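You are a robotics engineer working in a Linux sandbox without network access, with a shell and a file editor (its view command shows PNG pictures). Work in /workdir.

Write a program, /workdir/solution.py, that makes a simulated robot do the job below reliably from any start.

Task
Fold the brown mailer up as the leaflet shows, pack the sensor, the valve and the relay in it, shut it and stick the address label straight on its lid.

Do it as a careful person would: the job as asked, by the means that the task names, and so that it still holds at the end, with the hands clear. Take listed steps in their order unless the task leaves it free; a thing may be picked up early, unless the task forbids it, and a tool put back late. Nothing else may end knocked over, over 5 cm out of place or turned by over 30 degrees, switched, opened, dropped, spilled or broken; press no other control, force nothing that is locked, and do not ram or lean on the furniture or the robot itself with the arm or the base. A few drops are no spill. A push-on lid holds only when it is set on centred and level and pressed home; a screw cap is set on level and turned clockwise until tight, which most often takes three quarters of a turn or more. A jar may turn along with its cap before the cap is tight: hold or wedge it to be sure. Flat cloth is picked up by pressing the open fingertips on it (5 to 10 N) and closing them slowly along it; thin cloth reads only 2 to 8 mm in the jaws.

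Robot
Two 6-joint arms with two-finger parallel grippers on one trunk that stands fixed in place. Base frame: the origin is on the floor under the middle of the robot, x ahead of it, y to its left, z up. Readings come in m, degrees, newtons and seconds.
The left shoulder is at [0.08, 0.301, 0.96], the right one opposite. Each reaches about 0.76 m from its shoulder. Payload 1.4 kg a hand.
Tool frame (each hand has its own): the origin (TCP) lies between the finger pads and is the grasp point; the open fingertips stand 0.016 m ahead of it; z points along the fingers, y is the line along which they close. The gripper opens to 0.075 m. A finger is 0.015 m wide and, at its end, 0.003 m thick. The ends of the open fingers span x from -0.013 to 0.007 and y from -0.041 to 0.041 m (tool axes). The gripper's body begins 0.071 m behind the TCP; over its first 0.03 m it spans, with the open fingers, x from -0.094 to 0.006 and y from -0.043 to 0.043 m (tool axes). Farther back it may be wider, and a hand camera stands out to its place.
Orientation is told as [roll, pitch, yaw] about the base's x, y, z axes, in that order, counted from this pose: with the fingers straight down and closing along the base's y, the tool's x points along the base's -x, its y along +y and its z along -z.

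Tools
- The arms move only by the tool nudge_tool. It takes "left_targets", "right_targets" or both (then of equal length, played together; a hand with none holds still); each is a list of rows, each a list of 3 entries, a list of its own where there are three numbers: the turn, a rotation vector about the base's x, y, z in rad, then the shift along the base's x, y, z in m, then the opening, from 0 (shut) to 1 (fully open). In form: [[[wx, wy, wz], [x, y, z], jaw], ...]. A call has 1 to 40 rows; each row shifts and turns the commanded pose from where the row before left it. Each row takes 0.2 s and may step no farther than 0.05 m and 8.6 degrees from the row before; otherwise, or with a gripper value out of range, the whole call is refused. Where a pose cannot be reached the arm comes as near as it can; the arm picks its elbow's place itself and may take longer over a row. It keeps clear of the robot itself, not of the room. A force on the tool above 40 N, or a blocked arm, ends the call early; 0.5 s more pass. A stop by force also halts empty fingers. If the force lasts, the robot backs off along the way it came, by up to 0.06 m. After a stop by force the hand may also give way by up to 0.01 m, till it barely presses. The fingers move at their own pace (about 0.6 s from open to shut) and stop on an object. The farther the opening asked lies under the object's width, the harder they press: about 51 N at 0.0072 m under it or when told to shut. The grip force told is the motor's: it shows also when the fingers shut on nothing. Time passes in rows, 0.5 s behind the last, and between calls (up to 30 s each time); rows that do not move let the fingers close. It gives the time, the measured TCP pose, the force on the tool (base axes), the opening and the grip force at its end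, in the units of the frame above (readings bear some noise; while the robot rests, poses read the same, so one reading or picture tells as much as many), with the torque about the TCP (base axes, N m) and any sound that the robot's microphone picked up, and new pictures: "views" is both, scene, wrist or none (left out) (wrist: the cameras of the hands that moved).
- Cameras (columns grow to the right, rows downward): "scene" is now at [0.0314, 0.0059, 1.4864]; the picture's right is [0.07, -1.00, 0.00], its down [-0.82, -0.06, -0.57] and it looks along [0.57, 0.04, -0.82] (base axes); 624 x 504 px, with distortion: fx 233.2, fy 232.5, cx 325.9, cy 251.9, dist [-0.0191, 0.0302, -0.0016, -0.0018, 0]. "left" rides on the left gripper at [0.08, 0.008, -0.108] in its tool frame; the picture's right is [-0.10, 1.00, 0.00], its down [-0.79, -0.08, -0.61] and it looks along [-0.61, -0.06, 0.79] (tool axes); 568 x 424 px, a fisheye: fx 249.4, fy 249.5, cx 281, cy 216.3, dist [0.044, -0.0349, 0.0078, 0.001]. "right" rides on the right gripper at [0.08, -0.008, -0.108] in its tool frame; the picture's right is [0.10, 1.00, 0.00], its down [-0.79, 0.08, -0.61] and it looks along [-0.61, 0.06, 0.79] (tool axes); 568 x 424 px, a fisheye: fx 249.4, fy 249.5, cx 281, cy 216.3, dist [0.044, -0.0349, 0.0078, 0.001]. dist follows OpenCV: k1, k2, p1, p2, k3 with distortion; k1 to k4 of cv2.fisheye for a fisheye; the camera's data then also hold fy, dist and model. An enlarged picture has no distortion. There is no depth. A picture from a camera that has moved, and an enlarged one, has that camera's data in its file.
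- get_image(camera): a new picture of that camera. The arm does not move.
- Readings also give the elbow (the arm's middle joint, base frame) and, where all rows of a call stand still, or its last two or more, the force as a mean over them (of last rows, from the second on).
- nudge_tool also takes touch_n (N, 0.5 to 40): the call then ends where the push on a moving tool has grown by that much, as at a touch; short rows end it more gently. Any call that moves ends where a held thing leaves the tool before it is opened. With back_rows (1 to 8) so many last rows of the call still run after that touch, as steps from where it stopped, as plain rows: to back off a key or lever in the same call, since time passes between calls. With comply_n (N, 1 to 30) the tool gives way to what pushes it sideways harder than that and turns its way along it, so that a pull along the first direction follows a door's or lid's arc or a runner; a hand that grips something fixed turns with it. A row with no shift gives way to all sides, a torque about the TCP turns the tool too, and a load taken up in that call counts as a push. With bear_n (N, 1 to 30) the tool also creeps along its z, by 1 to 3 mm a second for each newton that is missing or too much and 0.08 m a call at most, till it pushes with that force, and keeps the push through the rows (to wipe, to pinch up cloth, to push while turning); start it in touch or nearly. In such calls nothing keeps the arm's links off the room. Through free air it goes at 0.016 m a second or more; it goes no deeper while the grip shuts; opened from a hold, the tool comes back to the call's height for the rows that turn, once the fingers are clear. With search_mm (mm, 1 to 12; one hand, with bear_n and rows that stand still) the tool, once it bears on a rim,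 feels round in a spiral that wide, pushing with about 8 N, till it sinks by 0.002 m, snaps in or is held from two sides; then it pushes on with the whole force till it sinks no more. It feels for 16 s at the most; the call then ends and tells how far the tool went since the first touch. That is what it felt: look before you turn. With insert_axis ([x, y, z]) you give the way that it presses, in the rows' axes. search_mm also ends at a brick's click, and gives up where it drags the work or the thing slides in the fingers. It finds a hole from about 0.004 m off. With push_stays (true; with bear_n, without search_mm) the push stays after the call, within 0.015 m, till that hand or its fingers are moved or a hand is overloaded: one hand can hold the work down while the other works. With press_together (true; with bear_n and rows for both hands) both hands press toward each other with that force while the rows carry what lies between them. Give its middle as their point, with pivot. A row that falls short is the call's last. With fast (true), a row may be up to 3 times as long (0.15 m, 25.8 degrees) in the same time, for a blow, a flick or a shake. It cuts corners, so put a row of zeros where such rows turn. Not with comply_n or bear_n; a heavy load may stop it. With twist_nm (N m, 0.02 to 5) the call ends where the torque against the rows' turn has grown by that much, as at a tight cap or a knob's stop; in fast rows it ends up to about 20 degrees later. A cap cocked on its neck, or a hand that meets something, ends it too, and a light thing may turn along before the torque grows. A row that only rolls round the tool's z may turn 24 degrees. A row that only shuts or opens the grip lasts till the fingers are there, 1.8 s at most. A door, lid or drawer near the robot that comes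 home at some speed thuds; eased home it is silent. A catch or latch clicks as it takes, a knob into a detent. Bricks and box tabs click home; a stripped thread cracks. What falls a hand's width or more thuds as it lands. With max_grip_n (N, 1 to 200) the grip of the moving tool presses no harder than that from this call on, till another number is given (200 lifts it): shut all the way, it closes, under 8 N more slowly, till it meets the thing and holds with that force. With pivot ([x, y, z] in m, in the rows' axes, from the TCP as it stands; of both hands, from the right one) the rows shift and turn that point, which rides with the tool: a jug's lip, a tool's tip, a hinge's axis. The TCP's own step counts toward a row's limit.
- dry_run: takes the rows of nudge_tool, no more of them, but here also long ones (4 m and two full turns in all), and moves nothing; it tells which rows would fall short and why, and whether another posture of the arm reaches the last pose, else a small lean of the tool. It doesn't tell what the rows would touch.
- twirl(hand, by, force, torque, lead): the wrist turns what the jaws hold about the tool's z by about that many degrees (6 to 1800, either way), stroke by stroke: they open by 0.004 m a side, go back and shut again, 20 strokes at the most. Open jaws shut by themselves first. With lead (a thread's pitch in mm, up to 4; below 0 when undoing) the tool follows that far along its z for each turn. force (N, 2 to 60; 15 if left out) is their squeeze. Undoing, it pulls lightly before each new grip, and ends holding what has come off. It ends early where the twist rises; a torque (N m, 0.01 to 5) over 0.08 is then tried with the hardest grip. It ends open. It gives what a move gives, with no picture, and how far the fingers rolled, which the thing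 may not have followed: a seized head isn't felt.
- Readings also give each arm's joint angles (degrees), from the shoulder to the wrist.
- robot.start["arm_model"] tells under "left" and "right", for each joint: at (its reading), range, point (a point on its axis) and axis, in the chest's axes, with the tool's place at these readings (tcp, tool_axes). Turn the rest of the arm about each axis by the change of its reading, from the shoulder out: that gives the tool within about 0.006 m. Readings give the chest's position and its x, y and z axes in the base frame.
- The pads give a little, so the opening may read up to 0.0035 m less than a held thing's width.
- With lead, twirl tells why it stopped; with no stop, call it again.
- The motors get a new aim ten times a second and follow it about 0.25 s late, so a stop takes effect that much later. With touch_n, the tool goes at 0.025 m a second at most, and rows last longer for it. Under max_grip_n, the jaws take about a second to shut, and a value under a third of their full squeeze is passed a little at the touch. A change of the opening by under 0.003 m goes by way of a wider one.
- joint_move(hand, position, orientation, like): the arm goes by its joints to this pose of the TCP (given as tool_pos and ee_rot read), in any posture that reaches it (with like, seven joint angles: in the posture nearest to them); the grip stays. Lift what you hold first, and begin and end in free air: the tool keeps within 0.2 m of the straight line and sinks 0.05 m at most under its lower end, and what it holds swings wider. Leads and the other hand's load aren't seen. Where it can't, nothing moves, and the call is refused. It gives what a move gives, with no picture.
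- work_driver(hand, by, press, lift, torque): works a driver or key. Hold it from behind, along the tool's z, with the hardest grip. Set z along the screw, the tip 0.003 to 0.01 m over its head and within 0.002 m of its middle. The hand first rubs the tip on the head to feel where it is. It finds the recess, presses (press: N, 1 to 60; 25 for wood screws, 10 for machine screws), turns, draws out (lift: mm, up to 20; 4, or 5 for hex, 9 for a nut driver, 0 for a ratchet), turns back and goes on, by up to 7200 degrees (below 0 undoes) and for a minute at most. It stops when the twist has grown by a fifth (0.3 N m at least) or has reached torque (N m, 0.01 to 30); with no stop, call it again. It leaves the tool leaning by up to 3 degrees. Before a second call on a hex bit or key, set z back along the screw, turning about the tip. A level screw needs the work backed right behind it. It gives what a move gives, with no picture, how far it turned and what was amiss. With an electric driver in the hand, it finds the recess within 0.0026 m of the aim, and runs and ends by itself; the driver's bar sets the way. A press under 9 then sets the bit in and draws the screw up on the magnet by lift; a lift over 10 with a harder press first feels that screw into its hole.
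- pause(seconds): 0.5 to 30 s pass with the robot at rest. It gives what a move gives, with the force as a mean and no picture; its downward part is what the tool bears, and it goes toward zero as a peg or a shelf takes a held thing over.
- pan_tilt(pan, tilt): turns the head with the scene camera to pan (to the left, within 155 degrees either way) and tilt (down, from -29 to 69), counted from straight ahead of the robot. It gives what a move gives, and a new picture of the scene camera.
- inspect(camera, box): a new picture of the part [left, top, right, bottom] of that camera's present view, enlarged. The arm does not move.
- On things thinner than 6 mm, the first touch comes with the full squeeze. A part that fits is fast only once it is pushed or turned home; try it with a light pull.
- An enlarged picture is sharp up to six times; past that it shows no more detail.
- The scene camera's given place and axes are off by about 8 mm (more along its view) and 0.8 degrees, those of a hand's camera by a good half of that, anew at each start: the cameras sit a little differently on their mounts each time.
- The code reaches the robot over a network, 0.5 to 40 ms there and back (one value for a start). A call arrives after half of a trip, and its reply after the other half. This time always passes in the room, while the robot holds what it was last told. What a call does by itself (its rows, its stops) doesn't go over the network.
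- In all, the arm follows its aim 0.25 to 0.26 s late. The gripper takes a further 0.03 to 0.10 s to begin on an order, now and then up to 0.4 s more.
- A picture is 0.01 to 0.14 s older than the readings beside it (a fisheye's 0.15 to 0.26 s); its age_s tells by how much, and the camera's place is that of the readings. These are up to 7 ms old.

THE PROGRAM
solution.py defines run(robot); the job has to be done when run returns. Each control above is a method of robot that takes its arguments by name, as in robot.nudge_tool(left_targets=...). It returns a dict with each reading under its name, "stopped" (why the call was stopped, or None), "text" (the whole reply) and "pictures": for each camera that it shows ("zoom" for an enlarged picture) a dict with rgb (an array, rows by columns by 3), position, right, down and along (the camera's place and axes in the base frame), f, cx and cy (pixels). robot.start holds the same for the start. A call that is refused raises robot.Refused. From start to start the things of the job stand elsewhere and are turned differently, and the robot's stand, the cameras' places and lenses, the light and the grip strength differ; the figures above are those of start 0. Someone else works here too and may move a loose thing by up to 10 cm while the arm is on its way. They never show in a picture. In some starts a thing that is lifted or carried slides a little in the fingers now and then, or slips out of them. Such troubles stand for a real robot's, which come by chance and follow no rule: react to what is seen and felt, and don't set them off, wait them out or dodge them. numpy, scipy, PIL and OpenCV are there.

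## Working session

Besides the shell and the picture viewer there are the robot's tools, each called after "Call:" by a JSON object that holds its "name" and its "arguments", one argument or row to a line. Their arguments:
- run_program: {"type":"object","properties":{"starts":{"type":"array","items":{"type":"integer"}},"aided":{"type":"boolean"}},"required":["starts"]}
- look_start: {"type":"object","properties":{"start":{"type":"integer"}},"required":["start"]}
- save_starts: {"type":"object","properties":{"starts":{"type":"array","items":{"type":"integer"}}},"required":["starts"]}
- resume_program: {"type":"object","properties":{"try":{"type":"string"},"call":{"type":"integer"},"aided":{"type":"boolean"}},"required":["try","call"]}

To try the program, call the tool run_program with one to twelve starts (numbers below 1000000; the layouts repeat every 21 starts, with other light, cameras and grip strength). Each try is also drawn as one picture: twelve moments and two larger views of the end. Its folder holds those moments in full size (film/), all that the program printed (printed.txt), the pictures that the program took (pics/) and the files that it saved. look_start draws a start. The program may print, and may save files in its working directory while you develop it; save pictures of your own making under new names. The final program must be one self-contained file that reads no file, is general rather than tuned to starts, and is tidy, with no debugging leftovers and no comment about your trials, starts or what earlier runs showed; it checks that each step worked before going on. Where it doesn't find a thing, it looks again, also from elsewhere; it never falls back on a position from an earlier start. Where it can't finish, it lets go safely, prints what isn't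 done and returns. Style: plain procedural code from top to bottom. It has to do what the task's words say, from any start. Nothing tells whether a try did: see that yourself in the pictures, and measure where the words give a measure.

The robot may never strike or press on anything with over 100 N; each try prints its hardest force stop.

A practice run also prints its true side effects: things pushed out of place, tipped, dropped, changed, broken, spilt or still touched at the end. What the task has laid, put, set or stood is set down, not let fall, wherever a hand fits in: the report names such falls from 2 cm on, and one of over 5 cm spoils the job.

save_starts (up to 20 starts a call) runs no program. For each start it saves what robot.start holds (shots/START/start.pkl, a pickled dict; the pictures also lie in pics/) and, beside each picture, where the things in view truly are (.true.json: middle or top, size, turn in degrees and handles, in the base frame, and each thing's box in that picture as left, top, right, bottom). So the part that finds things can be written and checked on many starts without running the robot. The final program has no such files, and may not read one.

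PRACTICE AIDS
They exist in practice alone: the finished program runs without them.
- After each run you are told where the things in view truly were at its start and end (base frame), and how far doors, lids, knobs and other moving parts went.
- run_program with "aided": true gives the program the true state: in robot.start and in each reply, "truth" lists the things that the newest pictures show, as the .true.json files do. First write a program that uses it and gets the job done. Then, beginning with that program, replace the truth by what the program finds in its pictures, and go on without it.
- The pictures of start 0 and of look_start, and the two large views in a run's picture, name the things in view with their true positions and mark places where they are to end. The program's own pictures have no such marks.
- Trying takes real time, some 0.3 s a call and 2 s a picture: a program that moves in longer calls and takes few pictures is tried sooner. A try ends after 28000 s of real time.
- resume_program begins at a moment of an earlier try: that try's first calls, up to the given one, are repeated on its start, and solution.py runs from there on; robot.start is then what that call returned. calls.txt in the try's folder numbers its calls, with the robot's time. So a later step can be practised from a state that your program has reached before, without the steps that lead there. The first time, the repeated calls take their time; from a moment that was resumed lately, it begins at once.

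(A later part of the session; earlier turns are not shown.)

```bash
cd /workdir; cat src/j_job.py; cat dev/e32.py; cat dev/mk.sh; cat dev/lg.sh; cat dev/tk.sh
```

```text
# ---------------------------------------------------------------- the job

def survey():
    travel(**{h: [aside(h)] for h in SIDE})
    calibrate(*find_mailer())
    S['view'] = picture('scene')
    look(moved=3, half=330)
    find_table()
    S['parts'] = {}
    find_parts(*PARTS)
    map_room(S['parts'].values())


def fold_back_ear(h):
    crease_back_ear(h)
    check(**{'back_ear' + LETTER[h]: 35})
    require(fold('back_ear' + LETTER[h]) > 70, 'a back ear does not stay up')


def fold_front_wall():
    if fold('front') < 6:
        start_front_crease()
        check(front=4)
        require(fold('front') > 5, 'the front wall does not stay off the table')
    for _ in range(2):
        crease_front()
        check(front=8, front_earL=15, front_earR=15)
        if see_front_wall() > 82:
            break
    require(fold('front') > 72, 'the front wall does not stay up')


def fold_front_ear(h):
    if see_front_ear(h) < 75:
        crease_front_ear(h)
        check(front=3)
    require(see_front_ear(h) >= 75, 'a front ear does not stay in')


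def first_hand():
    return 'right' if S['place'][1, 3] > 35 else 'left'


def raise_first_flap():
    h = first_hand()
    crease_side(h)
    lift(**{h: OPEN, OTHER[h]: 36})
    check(**{'outer' + LETTER[h]: 18})
    require(fold('outer' + LETTER[h]) > 28, 'a side flap does not stay up')


def fold_side(first):
    h = first_hand() if first else OTHER[first_hand()]
    if fold('top' + LETTER[h]) == 0:
        S['clicks'] = 0
        roll_side(h, raise_back(OTHER[h]) if first else crease_side(h))
    check(10, back=4, lid=3)
    if S['clicks'] < 2 and not flap_shows(h):
        press_side(h)
        check(back=3, lid=3)
    require(not flap_shows(h), 'a side wall does not stay down')


def place_box():
    S['place'] = S['later']
    drag_box(S['place'])


def fold_wings():
    turn_wings()
    check(10, lid=4, wingL=15, wingR=15)
    require(min(fold('wingL'), fold('wingR')) > 35, 'a wing does not stay in')


def fold_wing(h):
    flatten_wing(h)
    check(10, lid=4, **{'wing' + LETTER[h]: 15})
    require(fold('wing' + LETTER[h]) > 80, 'a wing does not stay square to the lid')


def fold_tuck():
    hold = hold_rim()
    turn_tuck(hold)
    tip_lid(hold)
    check(12, back=3, lid=6, tuck=6)
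    require(fold('tuck') > 35, 'the tuck flap does not stay bent')


def shut_lid():
    if 38 < lid_angle() < 68:
        raise_lid(hold_rim())
        check(12, lid=10, tuck=10)
        fold_tuck()
    hold = hold_rim()
    if lid_angle() < 68:
        view_lid()
        tuck_in(hold)
    else:
        travel(left=[shifted(on_lid(lid_angle(), -10, 0, 66), [-20, 0, 60], jaw=66)])
    press_lid(hold)
    see_lid()
    require(lid_angle() > SHUT, 'the lid does not stay shut')


def stick_label():
    if S['pinch']:
        lay_label()
    press_label()


# Each step: what it does, its function and arguments, and the folds that are unsure when it has failed.
STEPS = (('finding the things', survey, [], []),
         ('placing the blank', place_blank, [], []),
         ('the left back ear', fold_back_ear, ['left'], ['back_earL']),
         ('the front wall', fold_front_wall, [], ['front', 'front_earL', 'front_earR']),
         ('the right back ear', fold_back_ear, ['right'], ['back_earR']),
         ('the left front ear', fold_front_ear, ['left'], []),
         ('the right front ear', fold_front_ear, ['right'], []),
         ('the first side flap', raise_first_flap, [], ['outerL', 'outerR']),
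         ('the first side wall', fold_side, [True], ['back']),
         ('the second side wall', fold_side, [False], ['back']),
         ('placing the box', place_box, [], []),
         *[('packing the ' + name, pack, [name], []) for name in SLOTS],
         ('placing the packed box', place_box, [], []),
         ('the wings', fold_wings, [], ['lid', 'wingL', 'wingR']),
         ('the left wing', fold_wing, ['left'], ['wingL']),
         ('the right wing', fold_wing, ['right'], ['wingR']),
         ('the tuck flap', fold_tuck, [], ['lid', 'tuck']),
         ('shutting the lid', shut_lid, [], []),
         ('taking the label', take_label, [], []),
         ('sticking the label on', stick_label, [], []))


def withdraw():
    """Puts a carried part back, lets go of the card and parks the hands; the label stays between the fingers."""
    for h in SIDE:
        S[h].update(trim=np.zeros(6), local=np.zeros(6))
        S[h]['way'] = way(tool_pose(h))
    if S['carried'] and gap(S['carried'][0]) > 10:
        h, part, slant = S['carried']
        move(step=15, **{h: [shifted(S[h]['way'], max(0, 100 - where(h)[2]) * Z), gripping(part, slant, 90)]})
        lower(h, part, slant)
    ways = {}
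    for h in SIDE:
        w = {**S[h]['way'], 'jaw': 0 if h == 'right' and S['pinch'] else min(gap(h) + 18, OPEN)}
        up = np.clip(220 - where(h)[2], 0, 120)
        ways[h] = [w] * 3 + [backed(w, up / 4), shifted(backed(w, up / 4), [-up / 3 * SIDE[h], 0, up])]
    move(step=15, **ways)
    travel(**{h: [parked(h) | {'jaw': None}] for h in SIDE})


def look_anew(unsure):
    """Finds the mailer and its unsure folds again, and brings it back to its place."""
    if fold('lid') > 15 and not unsure:
        look(moved=15, unsure={'lid': 10}, needed=False)
        see_lid()
    elif S['place'] is not None:
        check(15, **dict.fromkeys(unsure, 35))
        if apart(S['box'], S['place']) > 45 and fold('front') > 70:
            drag_box(S['place'])
        elif apart(S['box'], S['place']) > 45 and S['folds']:
            slide_to(station(S['place']), 1)


def attempt(step, arguments, unsure):
    """Does a step, three times at the most; tells whether it worked."""
    for again in (False, True, True):
        try:
            if again:
                withdraw()
                look_anew(unsure)
            step(*arguments)
            return True
        except Exception as trouble:
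            debug(traceback.format_exc())
            print('Trouble:', trouble)
    return False


def run(robot):
    D['file']=True
    if STATE: restore(robot)
    else: begin(robot); S['step']=0
    while S['step']<len(STEPS):
        what,*a=STEPS[S['step']]
        if not attempt(*a):
            _print('FAILED in',what,'call',D['n'])
            try: withdraw()
            except Exception: print(traceback.format_exc())
            return
        S['step']+=1; checkpoint('%02d'%S['step']); print('   done:',what)
        if S['step']==globals().get('UNTIL'): break
#!/bin/bash
# mk.sh prog.py [run:checkpoint ...]
cd /workdir; cat src/[a-y]_*.py dev/dbg.py $1 > solution.py; shift
python3 - "$@" >> solution.py <<'P'
import sys,pickle,zlib,base64
out={}
for a in sys.argv[1:]:
    run,ck=a.split(':'); t=open(f'runs/{run}/ck_{ck}.txt').read(); n=int(open(f'runs/{run}/ck_{ck}.n').read())
    out[pickle.loads(zlib.decompress(base64.b64decode(t)))['reply']['time']]=(t,n); print(run,'call',n,file=sys.stderr)
print('STATE=',out or None)
P
python3 -m py_compile solution.py
#!/bin/bash
# lg.sh run from-pattern to-pattern [width] : a terse part of the debug log
awk "/$2/,/$3/" /workdir/runs/$1/dbg.txt | grep -v "stops so far[^,]*, the hardest at [0-9]* N'\]" | grep -v '^  File\|^    \|Traceback\|\] part \|^$' | sed -E 's/ +-?0\. +-?0\. +-?0\. +-?0\. +-?0\. +-?0\. / /; s/[LR](front|back)ear=(8[7-9]|9[0-5]) //g; s/[LR]outer=(89|90) //g; s/the commanded pose is now the measured one//; s/ +/ /g' | cut -c1-${4:-170}
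#!/bin/bash
for d in "$@"; do echo "== $d"; awk '/CHECKPOINT 19/{f=1} NR==1&&!/calib|margin/{f=1} f' $d/dbg.txt | grep -E "look|steer|swing| l at|\] lid|Trouble|!|margin|raised|tipped" | python3 -c "
import sys,re
for l in sys.stdin:
    a,_,b=l.partition('|')
    print(re.sub(r'rot.*','',a.strip())[:110],' '.join(re.findall(r'(?:tuckflap|\blid|\bback)=-?\d+',b)),*re.findall(r'box.*',b))
"; done
```

```bash
cd /workdir; cat src/a_base.py src/b_model.py src/d_move.py
```

```text
import itertools
import re

import numpy as np
import cv2
from scipy.optimize import least_squares
from scipy.spatial.transform import Rotation

# Lengths are in mm, angles in degrees, forces in N. A pose is a 4 x 4 matrix.

TABLE = 740.0
SIDE = {'left': 1, 'right': -1}
S = {}


# ---------------------------------------------------------------- geometry

def sin(a):
    return np.sin(np.radians(a))


def cos(a):
    return np.cos(np.radians(a))


def unit(v):
    v = np.asarray(v, float)
    return v / (np.linalg.norm(v, axis=-1, keepdims=True) + 1e-12)


def shift(*p):
    T = np.eye(4)
    T[:3, 3] = np.ravel(p)
    return T


def turn(axis, angle, about=(0, 0, 0)):
    """The pose that turns by angle round the axis through a point."""
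    T = np.eye(4)
    T[:3, :3] = cv2.Rodrigues(unit(axis) * np.radians(angle))[0]
    T[:3, 3] = about - T[:3, :3] @ about
    return T


def twist(v):
    """The pose made of a shift v[:3] and a rotation vector v[3:]."""
    return shift(v[:3]) @ turn(v[3:], np.linalg.norm(v[3:]))


def rotvec(T):
    return np.degrees(Rotation.from_matrix(T[:3, :3]).as_rotvec())


def inv(T):
    return np.linalg.inv(T)


def at(T, p):
    return np.asarray(p, float) @ T[:3, :3].T + T[:3, 3]


def flat_pose(x, y, yaw, z=TABLE):
    return shift(x, y, z) @ turn(Z, yaw)


def heading(T):
    return np.degrees(np.arctan2(T[1, 0], T[0, 0]))


def wrap(a, period=360):
    return (a + period / 2) % period - period / 2


X, Y, Z = np.eye(3)
DOWN = np.diag([-1.0, 1, -1, 1])


# ---------------------------------------------------------------- the arms' joints

def chain(h, q):
    """A point on each joint's axis, the axes, and the tool's pose."""
    s = SIDE[h]
    base = shift(60, 300 * s, 960) @ turn(Z, -s * q[0])
    upper = base @ shift(20, 0, 0) @ turn(Y, q[1])
    fore = upper @ shift(0, 0, 264) @ turn(Y, q[2] - 90)
    wrist = fore @ shift(245, 0, 60) @ turn(Y, q[3] - 90)
    hand = wrist @ shift(0, 0, -74) @ turn(X, s * (q[4] - 90)) @ turn(Z, s * q[5]) @ DOWN
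    points = np.array([T[:3, 3] for T in (base, upper, fore, wrist, hand, hand)])
    axes = np.array([-s * Z, base[:3, 1], base[:3, 1], base[:3, 1], s * wrist[:3, 0], -s * hand[:3, 2]])
    return points, axes, hand @ shift(44, 0, 166.3)


def forward(h, q):
    return chain(h, q)[2]


def joints_for(h, T):
    s = SIDE[h]
    w = at(T, [-44, 0, -166.3]) - [60, 300 * s, 960]
    yaw = np.degrees(np.arctan2(w[1], w[0]))
    pitch, roll, spin = Rotation.from_matrix((turn(Z, -yaw) @ T @ DOWN)[:3, :3]).as_euler('YXZ', degrees=True)
    v = np.array([np.hypot(w[0], w[1]) - 20 + 74 * sin(pitch), w[2] + 74 * cos(pitch)])
    fore = np.hypot(245, 60)
    bend = np.degrees(np.arccos(np.clip((v @ v - 264 ** 2 - fore ** 2) / (2 * 264 * fore), -1, 1)))
    q2 = np.degrees(np.arctan2(v[0], v[1]) - np.arctan2(fore * sin(bend), 264 + fore * cos(bend)))
    q3 = bend + np.degrees(np.arctan2(60, 245))
    return np.array([-s * yaw, q2, q3, pitch + 180 - q2 - q3, s * roll + 90, s * spin])


def read_pose(h, reply):
    T = shift(1000 * np.array(reply[h + '_tool_pos']))
    T[:3, :3] = Rotation.from_euler('xyz', reply[h + '_ee_rot'], degrees=True).as_matrix()
    return T @ DOWN


# ---------------------------------------------------------------- the mailer
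# Its own axes: the origin is under the middle of the floor, x runs along the front wall, y toward the lid.

CARD = 3.0


def mirrored(half):
    return half + [(-x, y) for x, y in half[::-1]]


def make_panels():
    """For each panel: its parent, a point of its crease, the crease's direction, and its outline in the flat blank."""
    notch = [(11 * cos(a), -124 + 11 * sin(a)) for a in (0, 25, 50, 75)]
    ear = [(90, 62.5), (141, 62.5), (144, 66), (144, 107), (120, 120.5), (90, 120.5)]
    wing = [(82.7, 126), (95, 128), (108, 136), (123, 153), (138, 176), (138, 214.5), (82.7, 233)]
    panels = {
        'floor': (None, (0, 0), X, mirrored([(93, -59), (93, 59)])),
        'front': ('floor', (0, -59), -X, mirrored([(90, -59), (90, -124)] + notch)),
        'back': ('floor', (0, 59), X, mirrored([(90, 59), (90, 124)])),
        'lid': ('back', (0, 124), X, mirrored([(82.7, 124), (82.7, 239)])),
        'tuck': ('lid', (0, 239), X, mirrored([(77.5, 239), (77.5, 281), (72, 294), (60, 299)]))}
    for s, n in ((-1, 'L'), (1, 'R')):
        for name, parent, x, outline in (
                ('front_ear', 'front', 90, [(x, -y) for x, y in ear]),
                ('back_ear', 'back', 90, ear),
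                ('wing', 'lid', 82.7, wing),
                ('outer', 'floor', 93, [(93, -59), (99, -60.5), (158.5, -60.5), (158.5, 60.5), (99, 60.5), (93, 59)]),
                ('top', 'outer' + n, 158.5, [(158.5, -56.5), (165, -56.5), (165, 56.5), (158.5, 56.5)]),
                ('inner', 'top' + n, 165, [(165, -56.5), (227.7, -53.7), (227.7, -43), (230.5, -43), (230.5, -20),
                                          (227.7, -20), (227.7, 20), (230.5, 20), (230.5, 43), (227.7, 43),
                                          (227.7, 53.7), (165, 56.5)])):
            panels[name + n] = (parent, (s * x, 0), -s * Y, [(s * x, y) for x, y in outline])
    return panels


PANELS = make_panels()


def panel_poses(folds):
    """Where the folds take each panel of the flat blank."""
    poses = {None: np.eye(4)}
    for name, (parent, point, axis, _) in PANELS.items():
        poses[name] = poses[parent] @ turn(axis, folds.get(name, 0), np.array([*point, CARD / 2]))
    return poses


def make_rims():
    """Points along the outline of both faces of each panel, with the outline's direction."""
    rims = {}
    for name, (_, _, _, outline) in PANELS.items():
        corners = np.array(outline, float)
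        points, ways = [], []
        for a, b in zip(corners, np.roll(corners, -1, 0)):
            n = int(np.linalg.norm(b - a) / 4) + 1
            points += [a + (b - a) * k / n for k in range(n)]
            ways += [unit(b - a) * (k > 0) for k in range(n)]
        rims[name] = (np.array([[(*p, z) for p in points] for z in (0, CARD)]), np.array([(*w, 0) for w in ways]))
    return rims


def make_lines():
    """The dark lines on the inner face (creases, cuts and slots): their panel, the folds that spoil them, and points."""
    lines = [('floor', ['front'], (-85, -59), (85, -59)), ('floor', ['back'], (-85, 59), (85, 59)),
             ('back', ['lid'], (-78, 124), (78, 124)), ('lid', ['tuck'], (-73, 239), (73, 239))]
    for s, n in ((-1, 'L'), (1, 'R')):
        lines.append(('lid', ['wing' + n], (82.7 * s, 132), (82.7 * s, 228)))
        for t, wall in ((-1, 'front'), (1, 'back')):
            lines += [('floor', ['outer' + n], (86.7 * s, 22 * t), (86.7 * s, 41 * t)),
                      (wall, [wall + '_ear' + n], (90 * s, 67 * t), (90 * s, 117 * t)),
                      ('floor', [wall, wall + '_ear' + n, 'outer' + n], (100 * s, 61.5 * t), (138 * s, 61.5 * t))]
    return [(panel, spoil, np.linspace((*a, CARD), (*b, CARD), int(np.hypot(*np.subtract(a, b)) / 4)))
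            for panel, spoil, a, b in lines]


def make_flat():
    """The flat blank as a picture of panel numbers, 1 mm a pixel, with its origin at (250, 150)."""
    flat = np.zeros((470, 500), np.float32)
    for i, (_, _, _, outline) in enumerate(PANELS.values()):
        cv2.fillPoly(flat, [np.round(np.add(outline, (250, 150))).astype(np.int32)], i + 1)
    return flat


RIMS, LINES, FLAT = make_rims(), make_lines(), make_flat()


def hidden(points, eye, poses):
    """Which points a panel hides from the eye; all in the mailer's axes."""
    covered = np.zeros(len(points), bool)
    for i, name in enumerate(PANELS):
        T = shift(0, 0, -CARD / 2) @ inv(poses[name])
        p, e = at(T, points), at(T, eye)
        crossing = p + (e - p) * (p[:, 2:] / (p[:, 2:] - e[2] + 1e-9))
        u, v = np.clip(crossing[:, :2] + (250, 150), 0, (499, 469)).round().astype(int).T
        covered |= (p[:, 2] * e[2] < 0) & (abs(p[:, 2]) > 2.5) & (FLAT[v, u] == i + 1)
    return covered


# ---------------------------------------------------------------- moving the arms

LOW = np.array([-148, -88, 15, -88, 2, -118.0])
HIGH = np.array([173, 118, 175, 88, 178, 118.0])
STIFFNESS = np.radians([80, 80, 80, 10, 10, 10]) * 1000  # N mm a degree
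FRICTION = np.array([0.35, 1.15, 0.9, 0.85, 0.65, 0.62])  # degrees by which a joint trails its command
TIP = np.array([0, 0, 16.0])
OPEN = 75.0


class Failed(Exception):
    """A step did not work."""


def require(condition, trouble):
    if not condition:
        raise Failed(trouble)


def call(name, **arguments):
    reply = getattr(S['robot'], name)(**arguments)
    if 'left_tool_pos' in reply:
        S['reply'] = reply
    S['clicks'] += reply['text'].count('click')
    return reply


def begin(robot):
    S.update(robot=robot, reply=robot.start, box=np.eye(4), folds={}, scene=np.eye(4), place=None, carried=None, pinch=None,
             clicks=0)
    for h in SIDE:
        T = read_pose(h, robot.start)
        S[h] = dict(command=T, q=joints_for(h, T), lead=np.zeros(6), offsets=np.zeros(6), local=np.zeros(6),
                    trim=np.zeros(6), jaw=OPEN, way=way(T), mount=MOUNT[h])


def read_joints(h):
    return joints_for(h, read_pose(h, S['reply']))


def tool_pose(h):
    """Where the hand truly is."""
    return twist_at(forward(h, read_joints(h) + S[h]['offsets']), S[h]['local'])


def twist_at(T, v):
    """A tool pose shifted by v[:3] and turned by v[3:] about its tip, in base axes."""
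    return shift(v[:3]) @ turn(v[3:], np.linalg.norm(v[3:]), at(T, TIP)) @ T


def gap(h):
    return 1000 * S['reply'][h + '_finger_gap']


def way(pose, point=TIP, force=(0, 0, 0), jaw=None, free=False):
    """A pose to pass, with the force that the tool's point is to push with; a free one is reached joint by joint."""
    return dict(pose=pose, point=np.array(point, float), force=np.array(force, float), jaw=jaw, free=free)


def aim(place, fingers, closing, point=TIP, force=(0, 0, 0), frame=None, **more):
    """The way that puts a point of the tool at a place; everything is given in the mailer's axes or another frame."""
    frame = S['box'] if frame is None else frame
    z = unit(fingers)
    y = unit(closing - z * (z @ closing))
    T = np.eye(4)
    T[:3, :3] = np.column_stack([np.cross(y, z), y, z])
    return way(frame @ shift(place) @ T @ shift(-np.array(point)), point, frame[:3, :3] @ force, **more)


def shifted(w, by=(0, 0, 0), force=None, frame=None, **more):
    """The same way, moved along the mailer's axes or with another force."""
    R = (S['box'] if frame is None else frame)[:3, :3]
    return {**w, 'pose': shift(R @ by) @ w['pose'], 'force': w['force'] if force is None else R @ force,
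            'jaw': None, 'free': False, **more}


def margin(h, pose):
    """By how many degrees the joints stay inside their ranges."""
    q = joints_for(h, pose) - S[h]['offsets']
    return min((q - LOW).min(), (HIGH - q).min(), q[2] - 20)


def leeway(h, pose, trunk=193):
    """How much room a pose leaves at the joints, over the table and before the trunk; 3 mm count as a degree."""
    x, y, z = np.vstack([chain(h, joints_for(h, pose))[0][3:5], at(pose, [[88, 0, -120], [-96, 45, -70], [-96, -45, -70]])]).T
    ahead = np.where(abs(y) > 230, 99, x - trunk + 20 * (z > 1010))
    return min(margin(h, pose), (z.min() - TABLE - 13) / 3, ahead.min() / 3)


def between(h, a, b, step):
    """The ways of single rows from a to b."""
    start, end = at(a['pose'], b['point']), at(b['pose'], b['point'])
    spin = rotvec(b['pose'] @ inv(a['pose']))
    qa, qb = joints_for(h, a['pose']), joints_for(h, b['pose'])
    angle = np.linalg.norm(qb - qa) if b['free'] else np.linalg.norm(spin)
    n = int(max(np.linalg.norm(end - start) / step, angle / min(7.5, 0.6 * step),
                np.linalg.norm(b['force'] - a['force']) / 2.5)) + 1
    ways = []
    for t in np.arange(1, n + 1) / n:
        pose = shift(t * (end - start)) @ turn(spin, t * np.linalg.norm(spin), start) @ a['pose']
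        if b['free']:
            straight, pose = pose, forward(h, qa + t * (qb - qa))
            pose = shift(max(0, (at(straight, TIP) - at(pose, TIP))[2]) * Z) @ pose
        ways.append({**b, 'pose': pose, 'force': a['force'] + t * (b['force'] - a['force'])})
    return ways


def command_for(h, w):
    """The command that brings the soft, rubbing joints to a way."""
    arm = S[h]
    q = joints_for(h, twist_at(w['pose'], arm['trim'] - arm['local'])) - arm['offsets']
    arm['lead'] = np.clip(arm['lead'] + 8 * (q - arm['q']), -FRICTION, FRICTION)
    arm['q'], arm['way'] = q, w
    points, axes, T = chain(h, q)
    load = np.cross(axes, at(T, w['point']) - points) @ w['force'] / STIFFNESS
    return forward(h, np.clip(q + arm['lead'] + load, LOW + 0.5, HIGH - 0.5))


def move(step=30, rest=0, options=None, **ways):
    """Takes one or both hands along their ways, by about step mm a row; two hands keep in time way by way."""
    goals = []
    for i in range(max(map(len, ways.values()))):
        paths = {h: between(h, S[h]['way'], w[i], step) if i < len(w) else [S[h]['way']] for h, w in ways.items()}
        n = max(map(len, paths.values()))
        for k in range(n):
            goals.append({})
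            for h, path in paths.items():
                w = path[-(-(k + 1) * len(path) // n) - 1]
                S[h]['jaw'] = S[h]['jaw'] if w['jaw'] is None else w['jaw']
                goals[-1][h] = command_for(h, w), S[h]['jaw']
    play(goals + goals[-1:] * rest, options or {}, (step <= 15) + (step <= 30))


def play(goals, options, bumps):
    """Sends the hands through commanded poses and openings, going on after so many stops."""
    while goals:
        rows, reached = {h: [] for h in goals[0]}, []
        command = {h: S[h]['command'] for h in rows}
        for i, goal in enumerate(goals):
            steps = {h: np.r_[(T - command[h])[:3, 3], rotvec(T @ inv(command[h]))] for h, (T, _) in goal.items()}
            parts = int(max(max(np.linalg.norm(v[:3]) / 49, np.linalg.norm(v[3:]) / 8.5) for v in steps.values())) + 1
            if len(reached) + parts > 40:
                break
            for _ in range(parts):
                for h, v in steps.items():
                    rows[h].append([list(np.radians(v[3:] / parts)), list(v[:3] / parts / 1000), goal[h][1] / OPEN])
                    command[h] = shift(v[:3] / parts) @ turn(v[3:], np.linalg.norm(v[3:]) / parts, command[h][:3, 3]) @ command[h]
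                reached.append((i, dict(command)))
        reply = call('nudge_tool', **{h + '_targets': r for h, r in rows.items()}, **options)
        cut = re.search(r'(?:stopped in|as the arm can:) row (\d+)', reply['text'])
        row = int(cut[1]) - 1 if cut else len(reached) - 1
        for h in rows:
            before, goal = reached[row - 1][1][h] if row else S[h]['command'], reached[row][1][h]
            short = re.search(h + r' hand out of reach.*?short by ([\d.]+) m and ([\d.]+) deg', reply['text'])
            S[h]['command'] = stopped_short(before, goal, short) if short else goal
        if 'out of reach' in reply['text'] and not reply['stopped']:
            require(all(apart(S[h]['command'], goals[reached[row][0]][h][0]) < 70 for h in rows), 'a hand cannot get to its place')
        goals = goals[reached[row][0] + (not reply['stopped']):]
        if reply['stopped']:
            goals = [{h: (S[h]['command'], S[h]['jaw']) for h in SIDE} | goal for goal in goals]
            for h in SIDE:
                S[h]['command'] = read_pose(h, reply)
            bumps -= 'held thing left' not in reply['stopped']
            require(bumps >= 0, 'a move ended short: ' + reply['stopped'])


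def apart(a, b):
    """How far two poses are apart, with 3 mm for each degree."""
    return np.linalg.norm((b - a)[:3, 3]) + 3 * np.linalg.norm(rotvec(b @ inv(a)))


def stopped_short(a, b, short):
    """Where the command stands after a row from a to b has fallen short."""
    t = np.clip(1 - (1000 * float(short[1]) + 3 * float(short[2])) / (apart(a, b) + 1e-9), 0, 1)
    spin = rotvec(b @ inv(a))
    return shift(t * (b - a)[:3, 3]) @ turn(spin, t * np.linalg.norm(spin), a[:3, 3]) @ a


def miss(h):
    """How far the tool's point is from its way, in the mailer's axes."""
    w = S[h]['way']
    return S['box'][:3, :3].T @ (at(tool_pose(h), w['point']) - at(w['pose'], w['point']))


def where(h, point=None):
    """The place of a point of the tool in the mailer's axes."""
    return at(inv(S['box']) @ tool_pose(h), S[h]['way']['point'] if point is None else point)


def settle(h, axes=(1, 1, 1), close=0.8, tries=3):
    """Corrects the command till the hand is on its way along the given axes of the mailer."""
    for _ in range(tries):
        off = S['box'][:3, :3] @ (miss(h) * axes)
        tilt = rotvec(tool_pose(h) @ inv(S[h]['way']['pose']))
        if np.linalg.norm(off) < close:
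            return
        S[h]['trim'] = np.clip(S[h]['trim'] - 0.7 * np.r_[off, tilt], -25, 25)
        move(**{h: [S[h]['way']]})


def approach(h, ways):
    """Goes along ways twice, the second time corrected by what the hand has missed their end by."""
    move(step=8, **{h: ways})
    S[h]['trim'][:3] -= S['box'][:3, :3] @ miss(h)
    move(step=8, **{h: ways})


def travel(**ways):
    """Takes hands through free air."""
    for h in ways:
        S[h]['trim'] = np.zeros(6)
    move(step=45, **{h: [{**w, 'free': True} for w in path] for h, path in ways.items()})


def parked(h):
    return way(shift(270, 400 * SIDE[h], 960) @ DOWN, jaw=OPEN)


def ready(h):
    """The way over the table from which a hand goes out to the parts."""
    return way(shift(330, min(330, S['edge'] - 110) if h == 'left' else -330, 920) @ DOWN)


def aside(h):
    """The way on which an arm hides nothing of the table."""
    return way(shift(200, 470 * SIDE[h], 1010) @ turn(Z, 30 * SIDE[h]) @ DOWN, jaw=OPEN)
```

```bash
cd /workdir; cat src/e_find.py; cat dev/dbg.py
```

```text
# ---------------------------------------------------------------- finding the mailer, and where the hands truly are

MOUNT = {'left': twist(np.array([79.8, 7.9, -107.3, -28.43, -31.37, 91.77])),
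         'right': twist(np.array([79.8, -7.9, -107.3, -30.55, -27.72, 81.10]))}
FINGER_EDGE = np.array([(6.5, 44.5, -8), (6, 40, 16), (6, 37.5, 16), (-6, 37.5, 16), (-27, 38, -8)])


def picture(camera):
    call('pause', seconds=0.5)
    return prepare(dict(call('get_image', camera=camera)['pictures'][camera]))


def scene_camera(pic):
    return camera_pose(pic) @ S['scene']


def hand_camera(h):
    return tool_pose(h) @ S[h]['mount']


def enlarged(place, half):
    """An enlarged picture of what the scene camera sees round a place."""
    view = S['view']
    p = at(inv(scene_camera(view)), place)
    u, v = project(view, p)
    size = view['f'] * half / p[2]
    height, width = view['rgb'].shape[:2]
    box = np.clip([u - size, v - 0.8 * size, u + size, v + 0.8 * size], 0, [width - 1, height - 1] * 2)
    return prepare(dict(call('inspect', camera='scene', box=[int(b) for b in box])['pictures']['zoom']))


def from_above(pic, camera, image, height=0, scale=3):
    """An image of a camera laid on the table's plane; rows run along x and columns along y, scale mm each."""
    x, y = np.mgrid[100:900:scale, -700:700:scale].astype(float)
    return sample(image, project(pic, at(inv(camera), np.stack([x, y, np.full_like(x, TABLE + height)], -1))))


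def find_blank(pic):
    """The pose of the flat blank, by trying its shape at every turn."""
    brown = from_above(pic, scene_camera(pic), pic['brown'], scale=5)
    brown = np.pad(2 * brown - 1, 70, constant_values=-1)
    best = (-1e9, None)
    for yaw in range(0, 360, 4):
        shape = np.zeros((141, 141), np.float32)
        for _, _, _, outline in PANELS.values():
            corners = np.array(outline) @ turn(Z, yaw)[:2, :2].T / 5 + 70
            cv2.fillPoly(shape, [np.round(corners[:, ::-1]).astype(np.int32)], 1)
        _, score, _, (j, i) = cv2.minMaxLoc(cv2.matchTemplate(brown, shape, cv2.TM_CCORR))
        if score / shape.sum() > best[0]:
            best = (score / shape.sum(), flat_pose(100 + 5 * i, -700 + 5 * j, yaw))
    return best[1] if best[0] > 0.3 else None


def fit_mount(h, pic):
    """The hand camera's place on the hand, from the open fingertips in front of the card."""
    rgb = pic['rgb'].astype(np.float32)
    red = rgb[..., 0] - 0.8 * rgb[..., 2]
    t = np.r_[np.arange(0.1, 0.95, 0.07), 1.3, 1.5, 1.7, np.arange(3.1, 3.95, 0.07)]
    edge = np.column_stack([np.interp(t, range(5), c) for c in FINGER_EDGE.T])
    ahead = np.column_stack([np.interp(t + 0.01, range(5), c) for c in FINGER_EDGE.T])
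    edge, ahead = (np.vstack([e, e * [1, -1, 1]]) for e in (edge, ahead))
    v = np.zeros(3)

    def pixels(v, points=edge):
        return project(pic, at(inv(shift(v) @ MOUNT[h]), points))

    for reach in (14, 10, 5, 3, 3):
        px = pixels(v)
        normal = unit(pixels(v, ahead) - px)[:, ::-1] * [-1, 1] * np.sign(edge[:, 1:2])
        steps = np.arange(-reach, reach + 0.1, 0.25)
        line = px[:, None] + steps[:, None] * normal[:, None]
        rise = (sample(red, line + normal[:, None]) - sample(red, line - normal[:, None])).clip(0)
        rise *= (rise > 0.6 * rise.max(1, keepdims=True)) & (abs(steps - steps[rise.argmax(1), None]) < 2)
        good = rise.max(1) > 0.4 * np.percentile(rise.max(1), 80)
        found = px + normal * ((rise @ steps) / (rise.sum(1) + 1e-9))[:, None]
        fit = least_squares(lambda v: np.r_[np.sum((pixels(v) - found) * normal, 1)[good], v / 10], v,
                            loss='cauchy', f_scale=reach / 5)
        v = fit.x
    return shift(v) @ MOUNT[h] if (abs(fit.fun) < 1).sum() > 0.7 * len(edge) else None


def sight(pic, camera, box):
    """The flat blank's pose in a camera, from a guess that may be some degrees off."""
    pivot = shift(0, 0, -200 if 'dist' in pic else 0)

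    def explain(v):
        return [inv(camera @ pivot @ twist(v) @ inv(pivot)) @ box], {}

    v, share = fit_outline([pic], explain, [15] * 3 + [4] * 3, (40, 40, 30, 20, 12, 7, 4, 3, 3))
    return explain(v)[0][0] if share > 0.5 else None


def find_mailer():
    """Finds the flat blank with the scene camera, and by it that camera's true height and tilt."""
    for pan, tilt in ((0, 58), (15, 50), (-15, 64)):
        S['view'] = prepare(dict(call('pan_tilt', pan=pan, tilt=tilt)['pictures']['scene']))
        box = find_blank(S['view'])
        if box is None:
            continue
        pic = enlarged(at(box, [0, 70, 0]), 330)
        T = sight(pic, scene_camera(pic), box)
        if T is not None:
            S['box'] = box
            return pic, T
    raise Failed('the flat mailer is not to be seen')


def calibrate(scene_pic, scene_sight):
    """Finds the offsets of all joints and the cameras' true places from views of the flat blank."""
    views = []
    centre = at(S['box'], [0, 30, 0])
    for h, s in SIDE.items():
        mounts = []
        for yaw, lean, height in ((20, (0, 0), 70), (80, (0, -0.3), 90), (-35, (0.3, -0.2), 100), (45, (0.1, 0), 60)):
            frame = flat_pose(np.clip(centre[0], 380, 440), s * max(s * centre[1] + 20, -30), -s * yaw)
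            travel(**{h: [aim([-40, 0, height], [lean[0], s * lean[1], -1], Y, frame=frame, jaw=OPEN)]})
            pic = picture(h)
            mounts.append(fit_mount(h, pic))
            T = sight(pic, hand_camera(h), S['box'])
            if T is not None:
                views.append((h, read_joints(h), T))
        travel(**{h: [aside(h)]})
        mounts = [m for m in mounts if m is not None]
        if not mounts or sum(v[0] == h for v in views) < 2:
            raise Failed('the %s camera does not show the blank and the fingers' % h)
        S[h]['mount'] = shift(np.median([m[:3, 3] for m in mounts], 0) - MOUNT[h][:3, 3]) @ MOUNT[h]

    def misses(v):
        box = S['box'] @ flat_pose(*v[:3], 0)
        scene = inv(camera_pose(scene_pic)) @ box @ inv(scene_sight)
        out = [scene[:3, 3] / 6, rotvec(scene) / 0.5, v[3:] / 2]
        for h, q, T in views:
            seen = box @ inv(S[h]['mount'] @ T)
            told = forward(h, q + (v[3:9] if h == 'left' else v[9:]))
            out += [(seen - told)[:3, 3] / 1.5, rotvec(seen @ inv(told)) / [0.4, 0.4, 0.8], (seen - forward(h, q))[:3, 3] / 10]
        return np.concatenate(out)

    fit = least_squares(misses, np.zeros(15), loss='soft_l1')
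    v = fit.x
    S['box'] = S['box'] @ flat_pose(*v[:3], 0)
    S['scene'] = inv(camera_pose(scene_pic)) @ S['box'] @ inv(scene_sight)
    for h, offsets in (('left', v[3:9]), ('right', v[9:])):
        S[h]['offsets'] = offsets
        S[h]['way'] = way(forward(h, S[h]['q'] + offsets))
    debug('calibration', v[3:9], v[9:], [S[h]['mount'][:3, 3] - MOUNT[h][:3, 3] for h in SIDE], round(np.sqrt(np.mean(fit.fun ** 2)), 2), len(views))


def look(h=None, moved=3, unsure=None, half=290, needed=True):
    """Updates the mailer's pose and unsure folds from the scene camera, or these and the hand's pose from its camera.

    Returns the share of the outline that fits; a needed look fails where that is small.
    """
    unsure = unsure or {}
    pic = S['picture'] = picture(h) if h else enlarged(at(S['box'], [0, 40, 60]), half)
    if h:
        S[h]['local'] = np.zeros(6)
    camera = tool_pose(h) if h else scene_camera(pic)

    def state(v):
        folds = {**S['folds'], **{name: S['folds'].get(name, 0) + a for name, a in zip(unsure, v[9:])}}
        return S['box'] @ flat_pose(*v[:3], 0), folds

    def explain(v):
        box, folds = state(v)
        return [inv(twist_at(camera, v[3:9]) @ S[h]['mount'] if h else camera @ twist(v[3:9])) @ box], folds

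    own = np.array([1.5, 1.5, 2, 0.6, 0.6, 1] if h else [0.3] * 3 + [0.03] * 3)
    share, v = 0, None
    for far, loose in ((moved, 1), (moved, 5)) if h else ((moved, 1), (20, 1), (50, 1)):
        spread = np.r_[far, far, min(far / 2.5, 12), loose * own, list(unsure.values())]
        fit = (fit_outline([pic], explain, spread, (30, 20) * (loose > 1) + (20, 12, 7, 4, 3, 3)) if h else
               fit_outline([pic], explain, spread, (12, 7, 4, 3, 3), fit_shape(pic, explain, spread)))
        if v is None or fit[1] > share + 0.1:
            v, share = fit
        if share > (0.8 if h else 0.6):
            break
    debug('look', h or '', v[:3], v[3:9] if h else dict(zip(unsure, [round(state(v)[1][k]) for k in unsure])), round(share, 2), overlay=(pic, explain(v)[0][0], state(v)[1]))
    if share > 0.4:
        S['box'], S['folds'] = state(v)
        if h:
            S[h]['local'] = v[3:9]
    if h:
        S[h]['way'] = {**S[h]['way'], 'pose': twist_at(forward(h, S[h]['q'] + S[h]['offsets']), S[h]['local'] - S[h]['trim'])}
    require(share > 0.4 or not needed, 'the mailer does not look as it should')
    return share


def see_fold(name, edges, angles):
    """Measures a fold by the cut edges of its panel in the last picture."""
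    T = inv(scene_camera(S['picture'])) @ S['box']
    plain = np.array([min(fluting(S['picture'], T, {**S['folds'], name: a}, name, edge) for edge in edges) for a in angles])
    if plain.max() > 0.07:
        S['folds'][name] = angles[(plain > 0.85 * plain.max()) & (abs(angles - angles[plain.argmax()]) < 7)].mean()
    debug('edge', name, round(plain.max(), 2), fold(name))
    return fold(name)


def see_front_wall():
    return see_fold('front', [[(15 * s, -124), (85 * s, -124)] for s in (1, -1)], np.arange(50, 101))


def see_front_ear(h):
    edge = [(-SIDE[h] * x, -y) for x, y in ((100, 120.5), (120, 120.5), (141, 108.7))]
    return see_fold('front_ear' + LETTER[h], [edge], np.arange(-60, 121, 3))


def flap_shows(h):
    """Whether the last picture shows card beside a side wall."""
    points = [[(-SIDE[h] * x, y, 0) for x in (120, 130, 140)] for y in range(-40, 41, 10)]
    return sample(S['picture']['brown'], project(S['picture'], at(inv(scene_camera(S['picture'])) @ S['box'], points))).mean() > 0.3


def overlay(pic,T,folds,up=1):
    im=cv2.resize(pic['rgb'],None,fx=up,fy=up,interpolation=cv2.INTER_CUBIC); im=np.clip(im*(225/np.percentile(im,95)),0,255).astype('u1').copy(); poses=panel_poses(folds)
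    for name,(rim,_) in RIMS.items():
        p=project(pic,at(T@poses[name],rim.mean(0))); cv2.polylines(im,[(np.clip((p+.5)*up-.5,-3000,3000)*8).astype('i4')],True,(255,0,255),1,cv2.LINE_AA,3)
    for p in match(pic,T,folds,3)[2]: cv2.circle(im,tuple(((p+.5)*up).astype(int)),1,(0,255,0),-1)
    return im
def sheet(I,cols=3,w=None,out='/workdir/scratch/m.png'):
    w=w or I[0].shape[1]; h=int(w*I[0].shape[0]/I[0].shape[1]); I=[cv2.resize(i,(w,h),interpolation=cv2.INTER_AREA) for i in I]; I+=[I[0]*0]*(-len(I)%cols)
    cv2.imwrite(out,np.vstack([np.hstack(I[i:i+cols]) for i in range(0,len(I),cols)])[...,::-1])
import pickle,zlib,base64,traceback,time
np.set_printoptions(precision=1,suppress=True,linewidth=200)
D=dict(n=0,k=0,truth={})
_call=call
def call(name,**kw):
    r=_call(name,**kw); D['n']+=1
    if not D.get('sur') and not D.get('replay'):
        with open('log.pkl','ab') as f: pickle.dump((name,{**r,'pictures':{k:{**p,'rgb':cv2.imencode('.png',p['rgb'])[1]} for k,p in (r.get('pictures') or {}).items()}}),f)
    if r.get('truth'): D['truth']={t['name'].replace('brown mailer ',''):t for t in r['truth']}; D['tn']=D['n']
    ex=[l for l in r.get('text','').split('\n') if l and name=='nudge_tool' and not l.startswith(('left_','right_','time','chest','head','left joint','right joint','stops so far'))]
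    if ex: print('  !',D['n'],ex)
    return r
_ov=overlay
def debug(*a,overlay=None):
    print('[%d]'%D['n'],*a,end='')
    if overlay and 'rgb' in overlay[0]:
        cv2.imwrite('o%03d.jpg'%D['n'],_ov(*overlay)[...,::-1])
        pickle.dump(({k:v for k,v in overlay[0].items() if k not in('brown','pale','warm','valid','red')},*overlay[1:]),open('o%03d.pkl'%D['n'],'wb'))
    print(' '+truths() if D.get('tn')==D['n'] else '')
def truths():
    T=D['truth']; o=' '.join('%s=%.0f'%(k.replace('left ','L').replace('right ','R').replace(' wall','').replace(' ',''),v['now']) for k,v in T.items() if abs(v.get('now',0))>0.7)
    if 'brown mailer' in T: t=T['brown mailer']; o+=' box%s y%.0f t%d'%(at(inv(S['box']),np.array(t['centre'])*1000).round(0),wrap(t['yaw']-heading(S['box'])),t['tilt'])
    return '| '+o
def rep(h,tag=''):
    print('[%d]'%D['n'],tag,h[0],'at',where(h),'miss',miss(h),'rot',S['box'][:3,:3].T@rotvec(tool_pose(h)@inv(S[h]['way']['pose'])),'F',S['box'][:3,:3].T@S['reply'][h+'_contact_force'],'gap %.1f grip %.0f'%(gap(h),S['reply'][h+'_gripper_force']))
def peek(tag='',cam='scene',c=(0,0,30),half=170):
    if D.get('sur'): call('inspect')
    elif cam=='scene': p=enlarged(at(S['box'],c),half)
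    else: p=picture(cam)
    debug(tag)
    if not D.get('sur') and not D.get('replay'): cv2.imwrite('o%03d.jpg'%D['n'],np.clip(p['rgb'][...,::-1]*(225/np.percentile(p['rgb'],95)),0,255).astype("u1"))
def checkpoint(name):
    st={k:v for k,v in S.items() if k not in('robot','reply','view','picture')}; st['view']={k:(v if k!='rgb' else np.zeros(v.shape,'u1')) for k,v in S['view'].items() if k not in('brown','pale','warm','valid','red')}
    st['reply']={k:v for k,v in S['reply'].items() if k not in('pictures','truth')}
    open('ck_%s.txt'%name,'w').write(base64.b64encode(zlib.compress(pickle.dumps(st))).decode()); print('CHECKPOINT',name,'call',D['n'],'t',S['reply']['time'])
    open('ck_%s.n'%name,'w').write(str(D['n']))
def restore(robot):
    t,n=STATE[min(STATE,key=lambda t:abs(t-robot.start['time']))]; S.update(pickle.loads(zlib.decompress(base64.b64decode(t)))); S['robot']=robot; D['n']=n
_print=print
def print(*a,**k):
    if D.get('sur') or D.get('replay') or not D.get('file'): return _print(*a,**k)
    if a and str(a[0]).startswith(('Trouble','The label')): _print(D['n'],*[str(x)[:90] for x in a])
    with open('dbg.txt','a') as f: _print(*a,**k,file=f)
def parts_truth():
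    T=D['truth']; b=T.get('brown mailer')
    if not b: return ''
    B=flat_pose(b['centre'][0]*1000,b['centre'][1]*1000,b['yaw'])
    return [(k[0],at(inv(B),np.array(T[k]['centre'])*1000).round().tolist(),round(wrap(T[k]['yaw']-b['yaw'])),round(T[k]['tilt'])) for k in PARTS if k in T and np.linalg.norm(np.subtract(T[k]['centre'],b['centre']))<0.15]

_move=move
def move(step=30,rest=0,options=None,**ways):
    for h,ws in ways.items():
        m=min((margin(h,w['pose']),i) for i,w in enumerate(ws))
        if m[0]<-1: print('  margin',D['n']+1,h,round(m[0]),m[1],joints_for(h,ws[m[1]]['pose']).round())
    return _move(step,rest,options,**ways)

def label_truth():
    T=D['truth']; b=T.get('brown mailer'); l=[v for k,v in T.items() if 'label' in k and 'feed' not in k]
    if not b or not l: return ''
    return at(inv(flat_pose(b['centre'][0]*1000,b['centre'][1]*1000,b['yaw'])),np.array(l[0]['centre'])*1000),round(wrap(l[0]['yaw']-b['yaw'],90),1),l[0].get('tilt')
PEEK=False
```

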